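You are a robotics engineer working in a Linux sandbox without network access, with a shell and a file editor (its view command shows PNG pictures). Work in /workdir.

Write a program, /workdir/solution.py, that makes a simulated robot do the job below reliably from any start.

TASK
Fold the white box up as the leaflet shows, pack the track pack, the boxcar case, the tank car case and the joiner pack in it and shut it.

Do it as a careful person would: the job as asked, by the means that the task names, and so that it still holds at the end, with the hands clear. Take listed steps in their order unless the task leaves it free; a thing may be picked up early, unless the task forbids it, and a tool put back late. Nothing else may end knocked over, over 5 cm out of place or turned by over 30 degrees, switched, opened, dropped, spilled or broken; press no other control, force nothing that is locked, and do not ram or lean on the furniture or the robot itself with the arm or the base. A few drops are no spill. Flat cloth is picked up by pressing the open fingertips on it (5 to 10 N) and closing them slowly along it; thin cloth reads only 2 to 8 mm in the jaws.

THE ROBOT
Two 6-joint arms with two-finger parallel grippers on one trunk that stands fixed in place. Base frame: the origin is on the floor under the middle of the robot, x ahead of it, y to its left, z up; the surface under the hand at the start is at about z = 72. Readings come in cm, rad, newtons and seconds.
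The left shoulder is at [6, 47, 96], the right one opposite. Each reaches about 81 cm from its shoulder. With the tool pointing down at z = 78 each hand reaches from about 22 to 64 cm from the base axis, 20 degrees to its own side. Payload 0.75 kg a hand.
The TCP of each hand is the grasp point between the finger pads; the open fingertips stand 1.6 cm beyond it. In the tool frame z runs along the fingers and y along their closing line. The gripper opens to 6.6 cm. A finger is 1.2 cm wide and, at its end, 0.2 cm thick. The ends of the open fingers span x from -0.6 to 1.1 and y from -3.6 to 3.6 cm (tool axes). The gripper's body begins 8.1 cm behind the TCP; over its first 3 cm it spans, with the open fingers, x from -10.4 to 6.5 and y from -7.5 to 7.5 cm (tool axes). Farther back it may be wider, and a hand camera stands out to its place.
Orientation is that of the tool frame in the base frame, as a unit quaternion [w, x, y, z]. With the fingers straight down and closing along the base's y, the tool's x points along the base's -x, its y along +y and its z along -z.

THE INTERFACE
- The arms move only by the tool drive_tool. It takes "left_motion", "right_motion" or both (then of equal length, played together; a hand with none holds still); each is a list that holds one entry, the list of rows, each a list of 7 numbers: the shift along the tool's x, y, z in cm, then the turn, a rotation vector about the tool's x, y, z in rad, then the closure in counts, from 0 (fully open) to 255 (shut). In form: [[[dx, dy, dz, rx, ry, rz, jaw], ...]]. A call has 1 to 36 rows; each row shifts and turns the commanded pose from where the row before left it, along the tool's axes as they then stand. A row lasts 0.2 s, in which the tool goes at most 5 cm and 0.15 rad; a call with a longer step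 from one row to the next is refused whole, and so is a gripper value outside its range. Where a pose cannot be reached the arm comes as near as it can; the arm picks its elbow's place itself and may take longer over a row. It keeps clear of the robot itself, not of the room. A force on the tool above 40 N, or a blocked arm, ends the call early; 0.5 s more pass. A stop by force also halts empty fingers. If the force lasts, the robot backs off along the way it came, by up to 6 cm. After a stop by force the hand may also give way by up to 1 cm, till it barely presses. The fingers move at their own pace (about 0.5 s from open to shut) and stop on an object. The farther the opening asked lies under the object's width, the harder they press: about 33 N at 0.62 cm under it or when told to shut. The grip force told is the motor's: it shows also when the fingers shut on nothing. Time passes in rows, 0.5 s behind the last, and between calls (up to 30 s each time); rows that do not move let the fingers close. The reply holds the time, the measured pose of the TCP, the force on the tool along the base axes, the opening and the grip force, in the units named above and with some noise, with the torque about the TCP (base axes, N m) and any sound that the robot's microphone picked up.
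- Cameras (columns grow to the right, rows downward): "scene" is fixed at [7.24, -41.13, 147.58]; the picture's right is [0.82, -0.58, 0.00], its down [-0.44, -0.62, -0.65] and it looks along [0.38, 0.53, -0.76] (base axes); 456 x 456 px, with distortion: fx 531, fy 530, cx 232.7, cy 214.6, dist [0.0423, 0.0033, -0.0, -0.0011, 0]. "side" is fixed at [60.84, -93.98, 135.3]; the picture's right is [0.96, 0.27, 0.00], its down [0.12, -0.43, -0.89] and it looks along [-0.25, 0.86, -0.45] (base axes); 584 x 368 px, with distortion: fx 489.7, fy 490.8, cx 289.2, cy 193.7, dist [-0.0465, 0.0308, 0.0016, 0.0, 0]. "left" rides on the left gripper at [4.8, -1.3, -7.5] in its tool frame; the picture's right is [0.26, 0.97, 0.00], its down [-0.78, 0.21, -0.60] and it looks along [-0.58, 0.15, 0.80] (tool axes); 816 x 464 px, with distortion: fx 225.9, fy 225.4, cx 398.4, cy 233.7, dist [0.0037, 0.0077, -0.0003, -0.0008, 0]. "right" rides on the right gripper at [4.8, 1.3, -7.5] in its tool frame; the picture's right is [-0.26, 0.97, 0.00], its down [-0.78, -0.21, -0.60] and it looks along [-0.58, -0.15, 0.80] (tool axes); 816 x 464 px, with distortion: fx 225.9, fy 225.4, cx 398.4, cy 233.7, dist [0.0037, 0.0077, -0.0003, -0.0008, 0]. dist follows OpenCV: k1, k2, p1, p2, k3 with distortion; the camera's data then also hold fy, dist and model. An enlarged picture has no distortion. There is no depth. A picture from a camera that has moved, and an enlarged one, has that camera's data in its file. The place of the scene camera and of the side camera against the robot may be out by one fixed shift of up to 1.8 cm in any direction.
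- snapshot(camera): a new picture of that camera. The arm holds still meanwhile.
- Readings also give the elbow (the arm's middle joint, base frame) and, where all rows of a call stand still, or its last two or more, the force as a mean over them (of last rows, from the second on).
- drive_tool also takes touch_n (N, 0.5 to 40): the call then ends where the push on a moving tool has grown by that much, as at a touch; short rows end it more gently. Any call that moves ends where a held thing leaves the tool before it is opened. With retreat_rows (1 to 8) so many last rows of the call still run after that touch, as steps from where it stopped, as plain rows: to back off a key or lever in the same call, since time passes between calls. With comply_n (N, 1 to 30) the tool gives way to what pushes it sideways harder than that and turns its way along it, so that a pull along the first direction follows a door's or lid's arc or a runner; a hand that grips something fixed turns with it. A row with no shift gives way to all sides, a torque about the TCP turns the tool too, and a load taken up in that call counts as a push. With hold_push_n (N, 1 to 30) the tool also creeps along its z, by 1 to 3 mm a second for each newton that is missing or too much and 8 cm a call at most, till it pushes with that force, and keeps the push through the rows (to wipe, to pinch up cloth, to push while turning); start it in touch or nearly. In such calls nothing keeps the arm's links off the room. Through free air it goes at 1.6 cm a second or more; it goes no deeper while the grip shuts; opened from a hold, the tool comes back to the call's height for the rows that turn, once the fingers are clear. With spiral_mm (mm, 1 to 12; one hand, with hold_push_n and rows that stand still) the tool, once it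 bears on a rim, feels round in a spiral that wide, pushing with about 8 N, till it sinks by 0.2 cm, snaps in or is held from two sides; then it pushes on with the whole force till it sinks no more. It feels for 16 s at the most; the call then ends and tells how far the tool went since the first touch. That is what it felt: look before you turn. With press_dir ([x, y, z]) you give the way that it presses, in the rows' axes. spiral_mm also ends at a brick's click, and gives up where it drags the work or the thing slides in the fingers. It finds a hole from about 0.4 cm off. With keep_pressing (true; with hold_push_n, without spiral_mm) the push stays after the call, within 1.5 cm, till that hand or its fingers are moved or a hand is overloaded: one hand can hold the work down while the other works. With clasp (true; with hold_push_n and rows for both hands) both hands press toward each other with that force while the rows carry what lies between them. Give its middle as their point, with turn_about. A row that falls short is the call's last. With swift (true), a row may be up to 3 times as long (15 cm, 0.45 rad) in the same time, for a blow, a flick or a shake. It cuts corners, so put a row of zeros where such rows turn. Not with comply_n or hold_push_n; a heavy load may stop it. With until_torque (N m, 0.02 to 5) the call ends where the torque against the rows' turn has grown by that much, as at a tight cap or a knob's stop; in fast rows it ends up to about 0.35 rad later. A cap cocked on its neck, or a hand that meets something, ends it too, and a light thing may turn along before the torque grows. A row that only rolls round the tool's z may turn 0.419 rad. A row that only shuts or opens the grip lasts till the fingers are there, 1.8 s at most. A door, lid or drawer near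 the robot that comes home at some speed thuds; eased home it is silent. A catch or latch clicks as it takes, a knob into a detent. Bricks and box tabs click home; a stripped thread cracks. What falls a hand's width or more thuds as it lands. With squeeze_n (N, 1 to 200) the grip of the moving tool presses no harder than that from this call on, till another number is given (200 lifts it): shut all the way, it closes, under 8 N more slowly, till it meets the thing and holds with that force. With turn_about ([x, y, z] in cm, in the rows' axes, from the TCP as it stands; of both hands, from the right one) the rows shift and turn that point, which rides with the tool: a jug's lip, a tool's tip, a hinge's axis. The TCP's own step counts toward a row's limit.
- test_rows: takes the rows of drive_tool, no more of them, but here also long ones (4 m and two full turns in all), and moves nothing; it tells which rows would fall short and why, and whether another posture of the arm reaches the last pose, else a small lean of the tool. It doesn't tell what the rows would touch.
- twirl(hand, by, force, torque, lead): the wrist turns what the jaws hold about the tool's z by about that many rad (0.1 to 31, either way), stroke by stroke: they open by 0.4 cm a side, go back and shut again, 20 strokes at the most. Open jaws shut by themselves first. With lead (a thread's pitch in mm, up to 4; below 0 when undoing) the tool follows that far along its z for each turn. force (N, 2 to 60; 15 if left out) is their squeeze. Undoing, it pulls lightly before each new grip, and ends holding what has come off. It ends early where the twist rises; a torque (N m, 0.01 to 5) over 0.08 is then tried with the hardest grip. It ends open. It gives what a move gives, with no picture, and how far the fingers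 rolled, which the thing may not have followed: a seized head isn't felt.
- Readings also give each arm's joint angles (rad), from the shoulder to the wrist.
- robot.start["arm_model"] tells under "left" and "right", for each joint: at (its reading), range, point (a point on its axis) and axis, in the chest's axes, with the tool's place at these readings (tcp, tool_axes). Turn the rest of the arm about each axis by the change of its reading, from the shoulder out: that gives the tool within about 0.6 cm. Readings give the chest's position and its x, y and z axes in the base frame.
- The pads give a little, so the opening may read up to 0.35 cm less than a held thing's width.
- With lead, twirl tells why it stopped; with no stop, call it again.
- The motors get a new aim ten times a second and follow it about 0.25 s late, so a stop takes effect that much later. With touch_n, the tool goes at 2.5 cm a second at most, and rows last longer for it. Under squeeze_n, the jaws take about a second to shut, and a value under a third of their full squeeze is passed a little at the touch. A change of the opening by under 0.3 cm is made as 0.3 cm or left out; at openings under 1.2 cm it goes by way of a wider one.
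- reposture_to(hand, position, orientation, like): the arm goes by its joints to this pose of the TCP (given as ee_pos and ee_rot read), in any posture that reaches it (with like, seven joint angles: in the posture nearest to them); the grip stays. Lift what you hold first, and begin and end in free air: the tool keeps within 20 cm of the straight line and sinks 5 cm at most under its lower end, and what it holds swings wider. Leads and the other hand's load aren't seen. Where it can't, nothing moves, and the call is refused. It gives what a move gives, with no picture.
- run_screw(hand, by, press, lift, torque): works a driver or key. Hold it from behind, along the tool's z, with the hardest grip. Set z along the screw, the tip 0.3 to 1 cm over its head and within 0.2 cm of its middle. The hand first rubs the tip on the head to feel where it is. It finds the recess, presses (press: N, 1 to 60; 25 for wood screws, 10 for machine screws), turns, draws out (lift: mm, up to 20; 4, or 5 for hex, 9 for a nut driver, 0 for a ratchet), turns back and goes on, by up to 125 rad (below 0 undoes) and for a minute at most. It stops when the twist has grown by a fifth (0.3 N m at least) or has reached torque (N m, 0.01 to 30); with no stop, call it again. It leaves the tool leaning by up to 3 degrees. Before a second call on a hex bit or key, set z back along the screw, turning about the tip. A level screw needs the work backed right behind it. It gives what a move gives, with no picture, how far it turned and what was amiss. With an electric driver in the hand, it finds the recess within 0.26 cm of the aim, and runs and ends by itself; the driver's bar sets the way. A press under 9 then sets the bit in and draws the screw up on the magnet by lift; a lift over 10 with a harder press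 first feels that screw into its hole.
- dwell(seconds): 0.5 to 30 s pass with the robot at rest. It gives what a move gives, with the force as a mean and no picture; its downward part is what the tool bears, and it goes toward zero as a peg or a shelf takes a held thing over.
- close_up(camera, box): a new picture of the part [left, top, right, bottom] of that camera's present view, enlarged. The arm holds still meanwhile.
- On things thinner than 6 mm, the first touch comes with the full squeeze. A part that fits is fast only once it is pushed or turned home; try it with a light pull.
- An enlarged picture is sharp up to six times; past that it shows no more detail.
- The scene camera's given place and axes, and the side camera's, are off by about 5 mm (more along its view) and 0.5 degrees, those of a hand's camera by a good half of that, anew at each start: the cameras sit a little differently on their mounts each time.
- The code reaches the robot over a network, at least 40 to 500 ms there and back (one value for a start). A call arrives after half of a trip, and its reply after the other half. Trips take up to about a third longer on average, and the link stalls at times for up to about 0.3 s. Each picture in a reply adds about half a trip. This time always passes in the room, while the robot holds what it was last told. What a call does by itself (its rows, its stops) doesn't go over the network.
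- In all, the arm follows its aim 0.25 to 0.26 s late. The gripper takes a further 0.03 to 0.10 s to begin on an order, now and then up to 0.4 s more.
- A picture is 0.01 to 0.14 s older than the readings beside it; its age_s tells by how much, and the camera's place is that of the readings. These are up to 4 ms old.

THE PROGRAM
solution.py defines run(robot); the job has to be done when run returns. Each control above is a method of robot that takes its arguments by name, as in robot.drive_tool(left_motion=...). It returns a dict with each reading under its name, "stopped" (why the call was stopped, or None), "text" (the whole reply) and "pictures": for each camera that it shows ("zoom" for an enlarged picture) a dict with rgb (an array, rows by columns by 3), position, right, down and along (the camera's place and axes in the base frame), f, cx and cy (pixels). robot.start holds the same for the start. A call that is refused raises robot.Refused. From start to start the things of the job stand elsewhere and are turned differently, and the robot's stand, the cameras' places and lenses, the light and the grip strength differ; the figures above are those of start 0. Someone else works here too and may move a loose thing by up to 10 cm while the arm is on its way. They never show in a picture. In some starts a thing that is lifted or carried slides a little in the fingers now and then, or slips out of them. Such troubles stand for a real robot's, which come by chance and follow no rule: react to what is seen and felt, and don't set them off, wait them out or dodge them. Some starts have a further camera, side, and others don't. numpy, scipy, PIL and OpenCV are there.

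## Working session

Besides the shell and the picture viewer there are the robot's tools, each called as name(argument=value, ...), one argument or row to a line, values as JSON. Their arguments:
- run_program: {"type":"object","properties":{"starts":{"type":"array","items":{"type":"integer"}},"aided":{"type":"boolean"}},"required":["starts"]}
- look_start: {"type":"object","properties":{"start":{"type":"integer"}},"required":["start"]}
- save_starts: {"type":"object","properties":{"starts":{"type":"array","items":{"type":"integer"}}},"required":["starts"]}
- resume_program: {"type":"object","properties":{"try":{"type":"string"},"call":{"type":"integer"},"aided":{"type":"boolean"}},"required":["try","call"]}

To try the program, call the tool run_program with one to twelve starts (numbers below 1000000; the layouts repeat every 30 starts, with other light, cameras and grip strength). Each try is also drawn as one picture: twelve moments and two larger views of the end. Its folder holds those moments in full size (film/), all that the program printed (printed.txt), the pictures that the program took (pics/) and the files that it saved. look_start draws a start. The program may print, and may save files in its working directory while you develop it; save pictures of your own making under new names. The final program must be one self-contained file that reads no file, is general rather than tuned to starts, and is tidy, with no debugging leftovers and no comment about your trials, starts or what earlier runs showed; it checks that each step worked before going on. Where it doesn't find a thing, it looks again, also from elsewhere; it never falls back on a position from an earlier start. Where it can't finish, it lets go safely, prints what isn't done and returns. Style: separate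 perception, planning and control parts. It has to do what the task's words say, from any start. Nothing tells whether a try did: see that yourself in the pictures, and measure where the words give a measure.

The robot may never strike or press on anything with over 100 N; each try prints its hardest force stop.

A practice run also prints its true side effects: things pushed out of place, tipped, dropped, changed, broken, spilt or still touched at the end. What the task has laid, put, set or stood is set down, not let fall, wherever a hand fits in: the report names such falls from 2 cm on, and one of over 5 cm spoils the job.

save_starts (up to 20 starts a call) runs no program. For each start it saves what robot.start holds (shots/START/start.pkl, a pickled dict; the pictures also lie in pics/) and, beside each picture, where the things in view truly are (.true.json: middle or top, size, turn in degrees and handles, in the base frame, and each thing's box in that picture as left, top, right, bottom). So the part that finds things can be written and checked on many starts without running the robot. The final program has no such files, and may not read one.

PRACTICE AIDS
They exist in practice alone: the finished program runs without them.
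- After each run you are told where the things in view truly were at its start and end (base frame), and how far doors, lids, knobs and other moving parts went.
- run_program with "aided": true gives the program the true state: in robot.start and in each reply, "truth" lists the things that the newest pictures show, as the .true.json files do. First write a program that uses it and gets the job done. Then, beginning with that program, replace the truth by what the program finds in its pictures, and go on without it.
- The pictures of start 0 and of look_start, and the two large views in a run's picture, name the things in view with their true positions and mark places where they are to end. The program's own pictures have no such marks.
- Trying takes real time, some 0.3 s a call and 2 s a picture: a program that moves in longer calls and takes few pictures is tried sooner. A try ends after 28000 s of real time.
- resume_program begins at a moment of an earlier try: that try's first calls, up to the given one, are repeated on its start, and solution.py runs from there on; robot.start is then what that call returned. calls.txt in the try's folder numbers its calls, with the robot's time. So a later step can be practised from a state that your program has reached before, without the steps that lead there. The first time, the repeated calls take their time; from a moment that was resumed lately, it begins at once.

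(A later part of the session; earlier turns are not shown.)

```bash
cd /workdir && wc -l dev/f/*.py && cat dev/mk2.sh && cat dev/f/c_planning.py
```

```text
   222 dev/f/a_geometry.py
   547 dev/f/b_perception.py
   706 dev/f/c_planning.py
   212 dev/f/d_control.py
   701 dev/f/e_job.py
  2388 total
#!/bin/bash
cd /workdir/dev; cat f/[a-z]_*.py "$@" > ../solution.py; cd ..; python3 -c "import runpy; runpy.run_path('solution.py')"
# ======================================================================================================================
# Planning
# ======================================================================================================================

JAW = np.array([(0.9, 0.2, 0), (-0.2, 0.2, 0), (1.7, 1.2, -3.5), (-1.4, 1.2, -3.5), (2.5, 2.3, -7), (-2.5, 2.3, -7)])
BODY = np.r_[grid([-2.4, 2.4], [-7.2, 7.2], [-10.5]), grid([-10.4, 6.5], [-2, 2], [-9.7]), [(-12, 0, -14), (6.5, 0, -13)],
             grid([-3.3, 3.3], [-3.3, 3.3], [-15, -22])]
PLACES = grid(np.arange(28, 57, 1.5), np.arange(-8, 42, 2.0), np.arange(-40, 46, 5.0))
EASY, FAIR = 2.5, 0.9
# Where the packs are meant to lie in the box: u, v and turn.
PLAN = {'track pack': (-5.0, 0.0, 90), 'boxcar case': (-0.15, -2.35, 90), 'tank car case': (4.9, -2.35, 90),
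        'joiner pack': (2.4, 4.5, 0)}


def hand_points(w):
    jaw = JAW + [0, w / 2, 0]
    return np.r_[jaw, jaw * [1, -1, 1], BODY]


def leaning(box, lean, side=0.0):
    """Closing along v, with the fingers pointing toward +v by `lean` and toward +u by `side`."""
    return box.R @ turn(Y, -side) @ turn(X, lean) @ DOWN


def lifted(goal, height):
    return {**goal, 'p': goal['p'] + height * Z}


def backed(goal, distance):
    return {**goal, 'p': goal['p'] - distance * goal['R'][:, 2]}


def apart(hands, other):
    """Roughly how far each of a stack of hands (as points) is from another hand."""
    return np.linalg.norm(hands[..., None, :] - other, axis=-1).min((1, 2)) - 4


def crowding(goals, other):
    """By how much a hand at any of these goals comes too near to the other hand at its goal."""
    hands = np.array([goal['p'] + hand_points(goal.get('w', 0)) @ goal['R'].T for goal in [other, *goals]])
    return max(0, 0.3 - apart(hands[1:], hands[0]).min())


class Way:
    """One way for the hands to do a step. `poses` lists, arm by arm, the poses that decide whether it can be done."""

    cost, limit = 0.0, EASY

    def __init__(self, **choices):
        vars(self).update(choices)

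    @classmethod
    def all(cls, **choices):
        return [cls(**dict(zip(choices, values))) for values in itertools.product(*choices.values())]


class Drag(Way):
    """The open fingertips press on the flat blank to drag it."""

    def pose(self, box, z=0.1):
        return dict(p=box.at(0, 5, z), R=box.R @ turn(Z, self.spin) @ DOWN, w=OPEN)

    def poses(self, box):
        return [(self.arm, [self.pose(box, 6), self.pose(box)])]


class Hold(Way):
    """The open fingertips press on the board's margin, while the blank is drawn out from under the board."""

    def pose(self, z=0.0):
        frame = Box(*self.board.place)
        return dict(p=frame.at(*self.point, self.board.top + z), R=frame.R @ tool(self.flip * X), w=OPEN)

    def reaches(self):
        return [self.pose(z) for z in (0, 6)]


class Pinch(Way):
    """The jaws hold a standing side wall (`side` is 1 for the right one); `roll` lifts that side of the box."""

    @property
    def cost(self):
        return abs(self.lean) / 60 + 0.2 * (self.arm.name == 'right')

    def pose(self, box, z=3.3, roll=0.0):
        raised = turn(box.R[:, 1], -self.side * roll)
        return dict(p=box.at(-9.1 * self.side, self.v) + raised @ box.R @ [18.2 * self.side, 0, z],
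                    R=raised @ box.R @ turn(X, self.lean) @ tool(self.flip * X))

    def poses(self, box):
        return [(self.arm, [dict(self.pose(box, z), w=3.0) for z in (7.5, 3.3)])]


class Straddle(Way):
    """One fingertip holds the card down inside a crease that lies on the table; the other one bends the flap up."""

    @property
    def cost(self):
        return abs(self.along) / 20 + 0.8 * (self.arm.name == 'right')

    def aim(self, box):
        _, pivot, out, outline = PANELS[self.name]
        self.length = ((np.array(outline) - pivot) @ out).max()
        self.out = box.R @ [*out, 0]
        self.axis = cross(self.out, Z)
        self.crease = box.at(*pivot) + self.along * self.axis
        return self

    def tool(self, roll):
        return turn(self.axis, roll) @ tool(self.flip * self.out)

    def pose(self, inside, roll, span, z=0.0):
        """The inner fingertip stands `inside` the crease, the outer one `span` from it along the ray at `roll`."""
        ray = turn(self.axis, roll) @ self.out
        return dict(p=self.crease - inside * self.out + z * Z + ray * span / 2, R=self.tool(roll))

    def release(self, inside, roll, span):
        """The jaws open to `span`, then all the way as the hand stands up and stops pressing."""
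        return [dict(self.pose(inside, roll, span), w=span), dict(self.pose(inside, 1, OPEN), w=OPEN),
                dict(self.pose(inside, 1, OPEN, 0.6), F=0 * Z)]

    def poses(self, box):
        self.aim(box)
        keys = ((0.7, -3, OPEN, 7), (0.7, -3, OPEN, 0), (1.2, 16, 6, 0), (2.5, 26, 4.5, 0), (3.3, 36, 3, 0), (1.2, 46, 5.8, 0),
                (3.3, 46, 1, 0))
        return [(self.arm, [dict(self.pose(*key), w=key[2]) for key in keys])]


class Pin(Way):
    """The shut fingertips hold the flat front flap down, away from the ears on `side`."""

    @property
    def cost(self):
        return self.tilt / 100

    def pose(self, box):
        R = box.R @ turn(Z, self.toward) @ turn(Y, -self.tilt) @ DOWN
        return dict(p=box.at(-7.2 * self.side, -17.8, 0.2), R=R, w=0.0)

    def poses(self, box):
        return [(self.arm, [lifted(self.pose(box), 6), self.pose(box)])]


class Twist(Way):
    """The jaws hold an ear from above and swing it round its crease, while the other hand pins the box."""

    def cost(self):
        return self.pin.cost + crowding([self.pose(Box(), angle) for angle in range(-30, 161, 10)], self.pin.pose(Box()))

    @property
    def name(self):
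        return f"{'right' if self.side > 0 else 'left'} {'back' if self.end > 0 else 'front'} ear"

    def pose(self, box, angle, z=3.3):
        way = box.R @ [-self.side * sind(angle), self.end * cosd(angle), 0]
        return dict(p=box.at(9.1 * self.side, 8.22 * self.end, z) + 4.3 * way, R=tool(self.flip * cross(Z, way)))

    def poses(self, box):
        swing = [dict(self.pose(box, *key), w=2.5) for key in ((-33, 7.5), (-33,), (30,), (95,), (164,))]
        return [(self.arm, swing), *self.pin.poses(box)]


class Curl(Way):
    """The left hand holds the box by its right wall; the right one curls the front flap over and squeezes it home.

    Each key: the share of the way from the box's first place to its second, u and v (from the crease) and z of the
    inner fingertip, the tool's lean and side tilt, and the opening.
    """

    UNDER = (0, 5.5, -12.5, 2.0, 45, 0, 0), (0, 5.5, -9.9, 2.0, 45, 0, 0)
    RISE = (0, 5, -9, 3, 45, 0, 0), (0.15, 4, -7.5, 4.3, 45, 0, 0), (0.4, 3, -5.5, 6.2, 45, 0, 1.5), (0.7, 1.5, -3, 7.8, 45, 0, 3)
    OVER = ((1, 0, -0.3, 8.6, 45, 0, 4.6), (1, 0, 1.4, 8.3, 45, 0, 4.6), (1, 0, 2.8, 7.3, 45, 0, 4.6),
            (1, 0, 3.5, 5.4, 40, 0.23, 4.7), (1, 0, 3.3, 3.8, 25, 0.55, 3.75), (1, 0, 2.9, 2.4, 10, 0.9, 3.05),
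            (1, 0, 2.4, 1.8, 0, 1, 2.5))
    TILT = 16

    def cost(self):
        near = crowding([self.pose(Box(), key) for key in self.RISE + self.OVER], self.pinch.pose(Box()))
        return abs(self.tilt - 22) / 15 + self.pinch.cost + near

    def pose(self, box, key):
        _, u, v, z, lean, side, w = key
        R = leaning(box, lean, side * self.tilt)
        return dict(p=box.at(u, v - 8.45, z) - R[:, 1] * w / 2, R=R, w=w)

    def jaws(self, box, w, z):
        return self.pose(box, (1, 0, w - 0.08, z, 0, 1, w))

    def poses(self, box):
        if self.first:
            held = [dict(self.pinch.pose(box, 7.5), w=3.0)] + [dict(self.pinch.pose(box, roll=r), w=0.0) for r in (0, self.TILT)]
            return [(self.pinch.arm, held), (self.arm, [self.pose(box, key) for key in self.UNDER])]
        keys = [self.pose(box, key) for key in self.OVER[::2]] + [self.jaws(box, 2.5, 0.9)]
        return [(self.pinch.arm, [dict(self.pinch.pose(box, z), w=3.0) for z in (3.3, 7.5)]), (self.arm, keys)]


class Lid(Way):
    """A way in which the left hand's shut fingertips push the lid from behind."""

    @staticmethod
    def push(box, wall, lid, clear=0.0):
        lean = np.interp(wall + lid, [30, 90, 180], [-62, -50, -25])
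        return dict(p=box.but({'back wall': wall, 'lid': lid}).on('lid', 0, 27, -0.2 - clear), R=leaning(box, lean), w=0.0)

    def behind(self, box):
        """Where these fingertips come down, beyond the lid's end."""
        return dict(self.push(box, 0, 0), p=box.at(0, 37, 4.5))


class Scoop(Lid):
    """The right hand pitches the box by its front wall, so that the left one gets under the lid."""

    PITCH = 16

    @property
    def cost(self):
        return abs(self.tilt - 25) / 15

    def clamp(self, box, pitch=0.0, z=2.8):
        pitched = turn(box.R[:, 0], pitch)
        return dict(p=box.at(0, -8.5) + pitched @ box.R @ [0, 0.3, z], R=pitched @ leaning(box, 0, self.tilt))

    def poses(self, box):
        pushes = [self.behind(box)] + [self.push(box, *key) for key in ((20, 0), (55, 0), (90, 0), (90, 25))]
        clamps = [dict(self.clamp(box, *key), w=2.5) for key in ((0, 7.5), (0, 2.8), (self.PITCH, 2.8))]
        return [(self.left, pushes), (self.right, clamps)]


class Shut(Lid):
    """The left hand lowers the lid and straddles its hinge; the right one bends the tuck flap in and presses.

    `gape` is the lid's angle above the level.
    """

    @property
    def cost(self):
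        return self.tilt / 40

    def stop(self, box, v=-8.7, z=3.6):
        return dict(p=box.at(0, v, z), R=leaning(box, 50), w=0.0)

    @staticmethod
    def hinge(box, gape=20):
        shape = box.but({'back wall': 87, 'lid': 93 - gape})
        front, rear = shape.on('lid', 0, 19, -HALF_CARD), shape.on('back wall', 0, 12.05, -HALF_CARD)
        _, v, z = (front - rear) @ box.R
        return dict(p=(front + rear) / 2, R=leaning(box, -np.degrees(np.arctan2(z, -v))), w=np.hypot(v, z))

    def astride(self, box, lean, w):
        """With the front fingertip where `hinge` has it."""
        goal, R = self.hinge(box), leaning(box, lean)
        return dict(p=goal['p'] - goal['R'][:, 1] * goal['w'] / 2 + R[:, 1] * w / 2, R=R, w=w)

    def vee(self, box, gape, tuck, wall=86.3):
        shape = box.but({'back wall': wall, 'lid': 180 - wall - gape, 'lid flap': tuck})
        top, front = shape.on('lid', 0, 27, -HALF_CARD), shape.on('lid flap', 0, 32.8, -HALF_CARD)
        _, v, z = (top - front) @ box.R
        R = box.R @ turn(X, np.degrees(np.arctan2(z, v))) @ turn(Y, -self.tilt) @ DOWN
        return dict(p=(top + front) / 2, R=R, w=np.hypot(v, z))

    def press(self, box, lean, w, sink=0.0):
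        """With the upper fingertip where the last `vee` has it."""
        goal, R = self.vee(box, 11.5, 106), box.R @ turn(X, lean) @ turn(Y, -self.tilt) @ DOWN
        return dict(p=goal['p'] + goal['R'][:, 1] * goal['w'] / 2 - R[:, 1] * w / 2 - sink * Z, R=R, w=w)

    def poses(self, box):
        pushes = [self.push(box, *key) for key in ((30, 0, 2), (90, 0), (90, 40), (90, 74))]
        pushes += [self.astride(box, -8, 0.0), self.astride(box, -8, OPEN), self.hinge(box)]
        tucks = [self.stop(box), self.stop(box, -13.5, 10), backed(self.vee(box, 20, 50), 3.5), self.vee(box, 11.5, 106)]
        return [(self.left, pushes), (self.right, tucks + [self.press(box, 15, 6.5, 2.3)])]


class Stow(Way):
    """A pack is taken with the fingers leaning along its length, and set down at a spot (u, v) in the box."""

    DEPTH, CARRY = 0.8, 11.0

    @property
    def spin(self):
        return PLAN[self.name][2]

    @property
    def width(self):
        return self.pack.size[1 if self.spin else 0]

    @property
    def cost(self):
        swept = abs(self.spot[1] - np.sign(self.lean) * (4.5 * sind(abs(self.lean)) + 2) / cosd(self.lean))
        return abs(self.lean) / 100 + abs(self.roll) / 12 + 0.4 * (self.arm.name == 'left') + 9 * (swept > 7.6)

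    def take(self, z=0.0, pack=None):
        (x, y, yaw), base = (pack or self.pack).place, (pack or self.pack).base
        R = turn(Z, yaw - self.spin + self.half) @ turn(Y, self.roll) @ turn(X, self.lean) @ tool(self.flip * X)
        play = 1.0 if base == FLOOR else 2.2
        return dict(p=np.array([x, y, base + self.DEPTH + z]), R=R, w=min(OPEN, self.width + play))

    def put(self, box, z=0.0):
        return dict(p=box.at(*self.spot, FLOOR + self.DEPTH + z), R=box.R @ turn(X, self.lean) @ tool(self.flip * X))

    def laid(self, box):
        return self.pack.at(box.at(*self.spot) + (box['yaw'] + self.spin) * Z, FLOOR)

    def reaches(self):
        return [self.take(z) for z in (0, 3, 6, self.CARRY)]

    def poses(self, box):
        return [(self.arm, [dict(self.put(box, z), w=self.width + 0.6) for z in (self.CARRY, 5, 0)])]


class Rake(Way):
    """The fingertips press on a pack's top to draw it to where it is easier to take."""

    @property
    def cost(self):
        return self.tilt / 100

    def pose(self, z=0.0):
        p = np.r_[self.pack.place[:2], self.pack.top + z]
        return dict(p=p, R=turn(Z, heading(p - self.arm.kin.shoulder)) @ turn(Y, -self.tilt) @ DOWN, w=1.0)

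    def reaches(self):
        return [self.pose(z) for z in (0.5, 5)]


def footprint(pack, box):
    """The middle and the half size of the upright rectangle round a pack, in the box's frame."""
    points = box.local(pack.outline())[:, :2]
    return (points.max(0) + points.min(0)) / 2, np.ptp(points, axis=0) / 2


def leeway(middle, half):
    """How far such a rectangle keeps from where the wings, the tuck flap and the back ears need room."""
    return (np.array([8.2, 7.7]) - half - np.abs(middle - [0, 0.3])).min(-1)


def planned(name):
    """The rectangle that a pack is meant to take up."""
    *middle, spin = PLAN[name]
    return np.array(middle), PACKS[name].size[[1, 0] if spin else [0, 1]] / 2


def stray(name, pack, box):
    """How far a pack's rectangle differs from the planned one."""
    return np.abs(np.subtract(footprint(pack, box), planned(name))).sum()


def layout(packed, box):
    """Spots for the packs that are not in the box yet, near to the planned ones, and the least gap that they leave."""
    names = [name for name in PACKS if name not in packed]
    middles, halves = np.array([planned(name) for name in names]).reshape(-1, 2, 2).swapaxes(0, 1)
    spots, chance = middles, np.random.default_rng(0)
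    for spread in 5, 3, 1.5, 0.8, 0.4, 0.2, 0.1:
        tries = np.r_[[spots], spots + spread * chance.normal(size=(20000, *spots.shape))]
        others, gaps = [footprint(pack, box) for pack in packed.values()], [np.full(len(tries), EASY)]
< truncated lines 366-456 >
...by which grasp, and the pack there."""
        name, pack = grasps[0].name, grasps[0].pack
        places = grid(np.arange(22, 64, 1.5), np.arange(-24, 26, 1.5), [0])
        places = around(pack.place[2] * Z, (0, 0, 180), (1, 1, 22.5))[:, None] + places
        places = places.reshape(-1, 3)
        rims = placed(pack.rim()[::3], places) * [1, 1, 0]
        beside = self.slabs['board'].outside(rims)
        on_board = beside.max(1) < -0.8
        on_table = (beside.min(1) > 1.5) & (rims[..., 0].min(1) > self.edge + 2)
        fine = np.flatnonzero((on_board | on_table) & (self.gaps(rims, [name, 'board']).min(1) > 2))
        gains = self.gains(stows, places[fine] - pack.place)
        fine, gains = fine[gains > 0], gains[gains > 0]
        if not len(fine):
            return 0.0, None, None
        merit = np.minimum(gains, [self.access(grasp, places[fine] - pack.place) for grasp in grasps])
        way, best = np.unravel_index((merit + 0.1 * gains).argmax(), merit.shape)
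        return merit[way, best], grasps[way], pack.at(places[fine[best]], BOARD.top * on_board[fine[best]])

    def raking(self, rakes, stows):
        """How well a pack can be drawn to where one of the stows takes it, by which rake, and the pack there."""
        name, pack, shifts = rakes[0].name, rakes[0].pack, around(0, (15, 15, 0), (1.5, 1.5, 1))
        lengths, ends = np.linalg.norm(shifts, axis=1), pack.place * [1, 1, 0] + shifts
        none, ignore = lengths.argmin(), [name, 'board'] if pack.base > 0 else [name]
        start, *later = (self.gaps(pack.outline() * [1, 1, 0] + t * shifts[:, None], ignore).min(1)
                         for t in np.linspace(0, 1, 7))
        footing = -self.slabs['board'].outside(ends) - 2 if pack.base > 0 else ends[:, 0] - self.edge - 6
        free = (np.min(later, 0) > np.minimum(start, 0.6) - 0.1) & (footing > min(0, footing[none])) & (lengths > 2.5)
        reaches = np.array([self.access(way, shifts) for way in rakes])
        reaches, gains = np.minimum(reaches, reaches[:, none, None]), self.gains(stows, shifts)
        merit = np.where(free, np.minimum(gains, 2 * reaches), 0)
        way, best = np.unravel_index((merit + 0.1 * gains * (merit > 0)).argmax(), merit.shape)
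        return merit[way, best], rakes[way], pack.at(pack.place + shifts[best], pack.base)

    def hold(self, ways, box):
        """Of the ways to hold the board, an easy one far from the box."""
        ratings = [min(1, self.rate(way, np.zeros((1, 3)), [(way.arm, way.reaches())], ['board'])[0]) for way in ways]
        distances = [np.linalg.norm(border(box) - way.pose()['p'], axis=1).min() for way in ways]
        if max(ratings) < 0:
            raise Trouble('no hand can hold the board')
        return ways[np.argmax(np.multiply(ratings, distances))]

    def best(self, ways, box, places=None):
        return np.max([self.fitness(way, box, places) for way in ways], 0)

    def choose(self, ways, box):
        ratings = [self.fitness(way, box) for way in ways]
        if max(ratings, default=-1) < 0:
            raise Trouble('no hand can reach the work')
        return ways[np.argmax(ratings)]

    def space(self, box, places):
        """How much room the box itself has at each place."""
        points = border(box.moved((0, 0, 0)))[::3]
        return np.minimum(self.gaps(placed(points, places)).min(1), places[:, 0] - self.edge - 4)

    def standing(self, ways, box):
        """How well the best of the ways does with the box where it is."""
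        return min(self.best(ways, box), self.space(box, box.place[None])[0] + 1)

    def prospects(self, box, ways, movers, places):
        """Those of the places where one of the ways would do, and how well, counting the move to each of them."""
        if isinstance(movers[0], Drag):
            places = np.unique(places * [1, 1, 0] + box['yaw'] * Z, axis=0)
        ratings = self.best(ways, box, places)
        places, ratings = places[ratings > 0], ratings[ratings > 0]
        reaches = [np.minimum(self.fitness(way, box), self.fitness(way, box, places)) for way in movers]
        cramp = max(0, 1.5 - self.space(box, box.place[None])[0])
        spaces = [self.space(box, places + (box.place - places) * t) + cramp * t + 0.4 * (t > 0)
                  for t in (0, 0.25, 0.5, 0.75)]
        return places, np.min([ratings, 2 * np.max(reaches, 0), *spaces], 0)

    def site(self, box, ways, movers, wishes=(), near=None, staying=0.4):
        """Where the box should be for one of the ways, and if it can be for the wishes too."""
        places, ratings = self.prospects(box, ways, movers, PLACES)
        if len(places) and ratings.max() < 1.5:
            finer = [around(place, (1, 1.5, 2.5), (0.5, 0.5, 2.5)) for place in places[np.argsort(-ratings)[:6]]]
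            places, ratings = self.prospects(box, ways, movers, np.concatenate([places, *finer]))
        places, ratings = np.r_[[box.place], places], np.r_[self.standing(ways, box), ratings]
        if ratings.max() <= 0:
            raise Trouble('there is no room for the next step')
        distances = np.linalg.norm((places - (box.place if near is None else near)) * [1, 1, 0.3], axis=1)
        merit = np.minimum(ratings, 2) - distances / 40
        merit[0] += staying * min(1, 1.5 * ratings[0])
        for wish in filter(None, wishes):
            merit += 0.4 * (ratings > 1.2) * (self.best(wish, box, places) > FAIR)
        return places[np.argmax(np.where(ratings > 0, merit, -np.inf))]


def overhead(hands, box, gap):
    """Whether each of a stack of hands (as points) keeps `gap` above whatever of the box is near it."""
    tall = border(box)[::3]
    tall = tall[tall[:, 2] > hands[..., 2].min() - gap]
    near = np.linalg.norm(hands[..., None, :2] - tall[:, :2], axis=-1) < 7
    return ~(near & (hands[..., None, 2] < tall[:, 2] + gap)).any((1, 2))


def route(room, box, arm, goal, other):
    """Goals that lead the hand up, across by its joints and down to the goal, clear of the room, box and other hand."""
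    w, middle = goal.get('w', arm.w), np.array([35, 28 if arm.name == 'left' else -24])

    def above(p, R, height, inward):
        for extra in (0, 2, 4, 7, 11):
            point = np.r_[p[:2] + inward * (middle - p[:2]), max(p[2], height)] + extra * unit(arm.kin.shoulder - p)
            q = arm.kin.inverse(point, R)
            if arm.kin.margin(q) > -0.02:
                return [dict(q=q, w=w)]
        return []

    def clearance(stops):
        path = [a['q'] + (b['q'] - a['q']) * t for a, b in zip(stops, stops[1:]) for t in np.linspace(0, 1, 9)]
        hands = np.array([p + hand_points(max(w, arm.w)) @ R.T for p, R in map(arm.kin.forward, path)])
        gap = min(room.gaps(hands).min(), hands[..., 2].min() - 3, apart(hands, other).min(), 1.5)
        return gap - 2 * (not overhead(hands, box, 1.5).all())

    ends, options = ((arm.p, arm.R), (goal['p'], goal['R'])), []
    for height, inward in (7, 0), (10, 0), (15, 0), (12, 0.4), (22, 0), (22, 0.4), (22, 0.8), (29, 0.4), (29, 0.8):
        stops = above(*ends[0], height, 0) + above(*ends[1], height, 0)
        if len(stops) == 2:
            stops[1:1] = [stop for end in ends if inward for stop in above(*end, height, inward)]
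            options.append((clearance(stops) - 0.01 * len(options), stops))
            if options[-1][0] > 1.2:
                break
    if not options:
        raise Trouble(f'the {arm.name} hand finds no way to {np.round(goal["p"])}')
    first, *rest = max(options, key=lambda option: option[0])[1]
    return [dict(p=arm.kin.forward(first['q'])[0], F=0 * Z), *rest, goal]


class Lookouts:
    """Poses from which an arm can look at the table."""

    def __init__(self, arm, room):
        p = grid(np.arange(24, 63, 6.0), np.arange(-34, 56, 6.0), (9.5, 16, 23, 30))
        bearings = Rotation.from_euler('z', np.arctan2(*(p - arm.kin.shoulder).T[1::-1])[:, None]).as_matrix()
        stances = [turn(Z, swing) @ turn(Y, -tilt) @ DOWN @ turn(Z, spin) for spin in range(-150, 151, 50)
                   for tilt, swing in ((0, 0), (25, 0), (25, 55), (25, -55), (45, 0), (45, 35), (45, -35))]
        p, R = np.tile(p, (len(stances), 1)), np.concatenate([bearings @ stance for stance in stances])
        ease, q = room.ease(arm, p, R, OPEN)
        hands = p[:, None] + hand_points(OPEN) @ np.swapaxes(R, 1, 2)
        fine = (ease > 2) & (hands[..., 2].min(1) > 7.5) & (np.abs(q[:, 3]) < 1.3)
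        self.arm, self.p, self.R, self.q, self.hands = arm, p[fine], R[fine], q[fine], hands[fine]

    def sights(self, points, sample):
        """From each pose: the lines of sight to these points, and which of them a view like `sample` would show."""
        position, axes = self.arm.eye.seat
        lines = (points - (self.p + self.R @ position)[:, None]).astype(np.float32)
        pixels = sample.project(lines @ (self.R @ axes).astype(np.float32), (np.float32(0), np.eye(3, dtype=np.float32)))
        inner = np.pad(~sample.fingers[12:-12, 12:-12], 12)
        return lines, sample.pick(inner, pixels)

    def seconds(self, q):
        change = np.abs(self.q - q)
        return np.maximum(3 * change[:, :3].sum(1), change[:, 3:].sum(1))

    def pick(self, merit, box, taken):
        """The best pose that keeps off the box and off the other hand."""
        for k in np.argsort(-merit)[:600]:
            if overhead(self.hands[k:k + 1], box, 2.5)[0] and apart(self.hands[k:k + 1], taken)[0] > 8:
                return k
        raise Trouble(f'the {self.arm.name} hand has nowhere to look from')

    def goals(self, picks):
        return [dict(p=self.p[k], R=self.R[k], w=OPEN) for k in picks]

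    def varied(self, box, sample, count):
        """Views of the flat blank in postures as unlike as can be."""
        _, seen = self.sights(placed(flat_outline()[0][::3], box.place[None])[0], sample)
        counts = seen.sum(1) * (self.p[:, 2] < 25)
        fine = np.flatnonzero(counts >= min(24, np.percentile(counts, 92)))
        q = self.q[fine] * [2, 2, 2, 1, 1, 0.6]
        picks = [np.linalg.norm(q - q.mean(0), axis=1).argmin()]
        while len(picks) < count:
            picks.append(np.linalg.norm(q[:, None] - q[picks], axis=2).min(1).argmax())
        rest, order = list(fine[picks]), []
        while rest:
            order.append(rest.pop(self.seconds(self.q[order[-1]] if order else self.arm.q)[rest].argmin()))
        return self.goals(order)

    def telling(self, box, names, sample, taken, earlier):
        """Two more overviews that tell most about the box's place and the named creases, for the way that they take."""
        use = np.flatnonzero((RIM | family(['wall top', 'lid'])) & ~buried(box))[::4]
        points, R = border(box)[use], frames(box)[0][BORDER_PANEL[use]]
        outs = np.einsum('nij,nj->ni', R, BORDER_OUT[use])
        nudges = {'x': 0.1, 'y': 0.1, 'yaw': 0.5, **dict.fromkeys(names, 1.5)}
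        motions = np.array([border(box.but({key: box[key] + size}))[use] - points for key, size in nudges.items()], np.float32)
        lines, seen = self.sights(points, sample)
        ranges, planes = np.linalg.norm(lines, axis=2), np.cross(lines, np.cross(outs, R[..., 2]).astype(np.float32))
        level = (np.abs(R[:, 2, 2]) > 0.6) & ((lines * R[..., 2]).sum(2) * np.sign(R[:, 2, 2]) < -0.4 * ranges)
        seen &= (ranges > 17) & (level | RIM[use] & ((lines * outs).sum(2) < -0.45 * ranges))
        gains = seen / np.hypot(ranges / 300, 0.1) / (np.linalg.norm(planes, axis=2) + 0.3 * ranges)
        J = np.einsum('cni,kni->ckn', planes * gains[..., None], motions)
        facts, known, picks = J @ np.swapaxes(J, 1, 2), np.eye(len(nudges)), []
        overview = 6 * (seen * np.minimum(1, 35 / ranges)).mean(1)
        for _ in range(2):
            merit = overview + np.linalg.slogdet(known + facts)[1] * 3 / len(nudges)
            merit -= 0.3 * self.seconds(self.q[picks[-1]] if picks else self.arm.q)
            for p in [*earlier, *self.p[picks]]:
                merit[np.linalg.norm(self.p - p, axis=1) < 10] = -np.inf
            picks.append(self.pick(merit, box, taken))
            known = known + facts[picks[-1]]
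        return self.goals(picks)

    def over(self, points, box, sample, taken, count):
        """Steep views of as many of these points as can be had, from places apart."""
        lines, seen = self.sights(points, sample)
        ranges, picks = np.linalg.norm(lines, axis=2), []
        worth = seen * (-lines[..., 2] / ranges) * np.minimum(1, 28 / ranges)
        need = np.ones(len(points))
        for _ in range(count):
            merit = worth @ need / len(points) - 0.015 * self.seconds(self.q[picks[-1]] if picks else self.arm.q)
            for k in picks:
                merit[np.linalg.norm(self.p - self.p[k], axis=1) < 10] = -np.inf
            picks.append(self.pick(merit, box, taken))
            need = need * (1 - 0.6 * worth[picks[-1]])
        return self.goals(picks)


class Repertoire:
    """All the ways to choose from, step by step."""

    def __init__(self, left, right):
        self.left, self.right, self.arms = left, right, (left, right)

    def movers(self, box):
        sides = [side for side, name in ((1, 'right side'), (-1, 'left side')) if box[name] > 70]
        if not sides:
            return Drag.all(arm=self.arms, spin=(0, 90, 180, 270))
        if box['back wall'] + box['lid'] > 70:
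            return Pinch.all(arm=self.arms, side=sides, v=[-4], lean=(25, 40), flip=(1, -1))
        return Pinch.all(arm=self.arms, side=sides, v=(-4, 4), lean=(0, -25, 25), flip=(1, -1))

    def straddles(self, name):
        span = 5 if name == 'lid flap' else 3
        return Straddle.all(arm=self.arms, name=[name], along=(0, -span, span), flip=(1, -1))

    def twists(self, side, end):
        pins = Pin.all(arm=[self.right], side=[side], toward=(45, 70) if side > 0 else (60, 85, 110, 130), tilt=(20, 35, 48))
        return Twist.all(arm=[self.left], side=[side], end=[end], flip=(1, -1), pin=pins)

    def curls(self, first, pinches=None):
        pinches = pinches or Pinch.all(arm=[self.left], side=[1], v=(3, 5), lean=[0], flip=(1, -1))
        return Curl.all(arm=[self.right], first=[first], pinch=pinches, tilt=(22,) if first else (22, 30))

    def scoops(self):
        return Scoop.all(left=[self.left], right=[self.right], tilt=(25, 35))

    def shuts(self):
        return Shut.all(left=[self.left], right=[self.right], tilt=(0, 12, 24))

    def holds(self, arm, board):
        return Hold.all(arm=[arm], board=[board], point=grid(np.arange(-9, 10, 1.5), (-6.2, 6.2)), flip=(1, -1))

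    def stows(self, name, pack, spot):
        return Stow.all(arm=self.arms, name=[name], pack=[pack], spot=[spot], lean=(0, 15, -15, 30, -30),
                        flip=(1, -1), half=(0, 180), roll=(0, 8, -8))

    def rakes(self, name, pack):
        return Rake.all(arm=self.arms, name=[name], pack=[pack], tilt=(0, 15, 30, 45))
```

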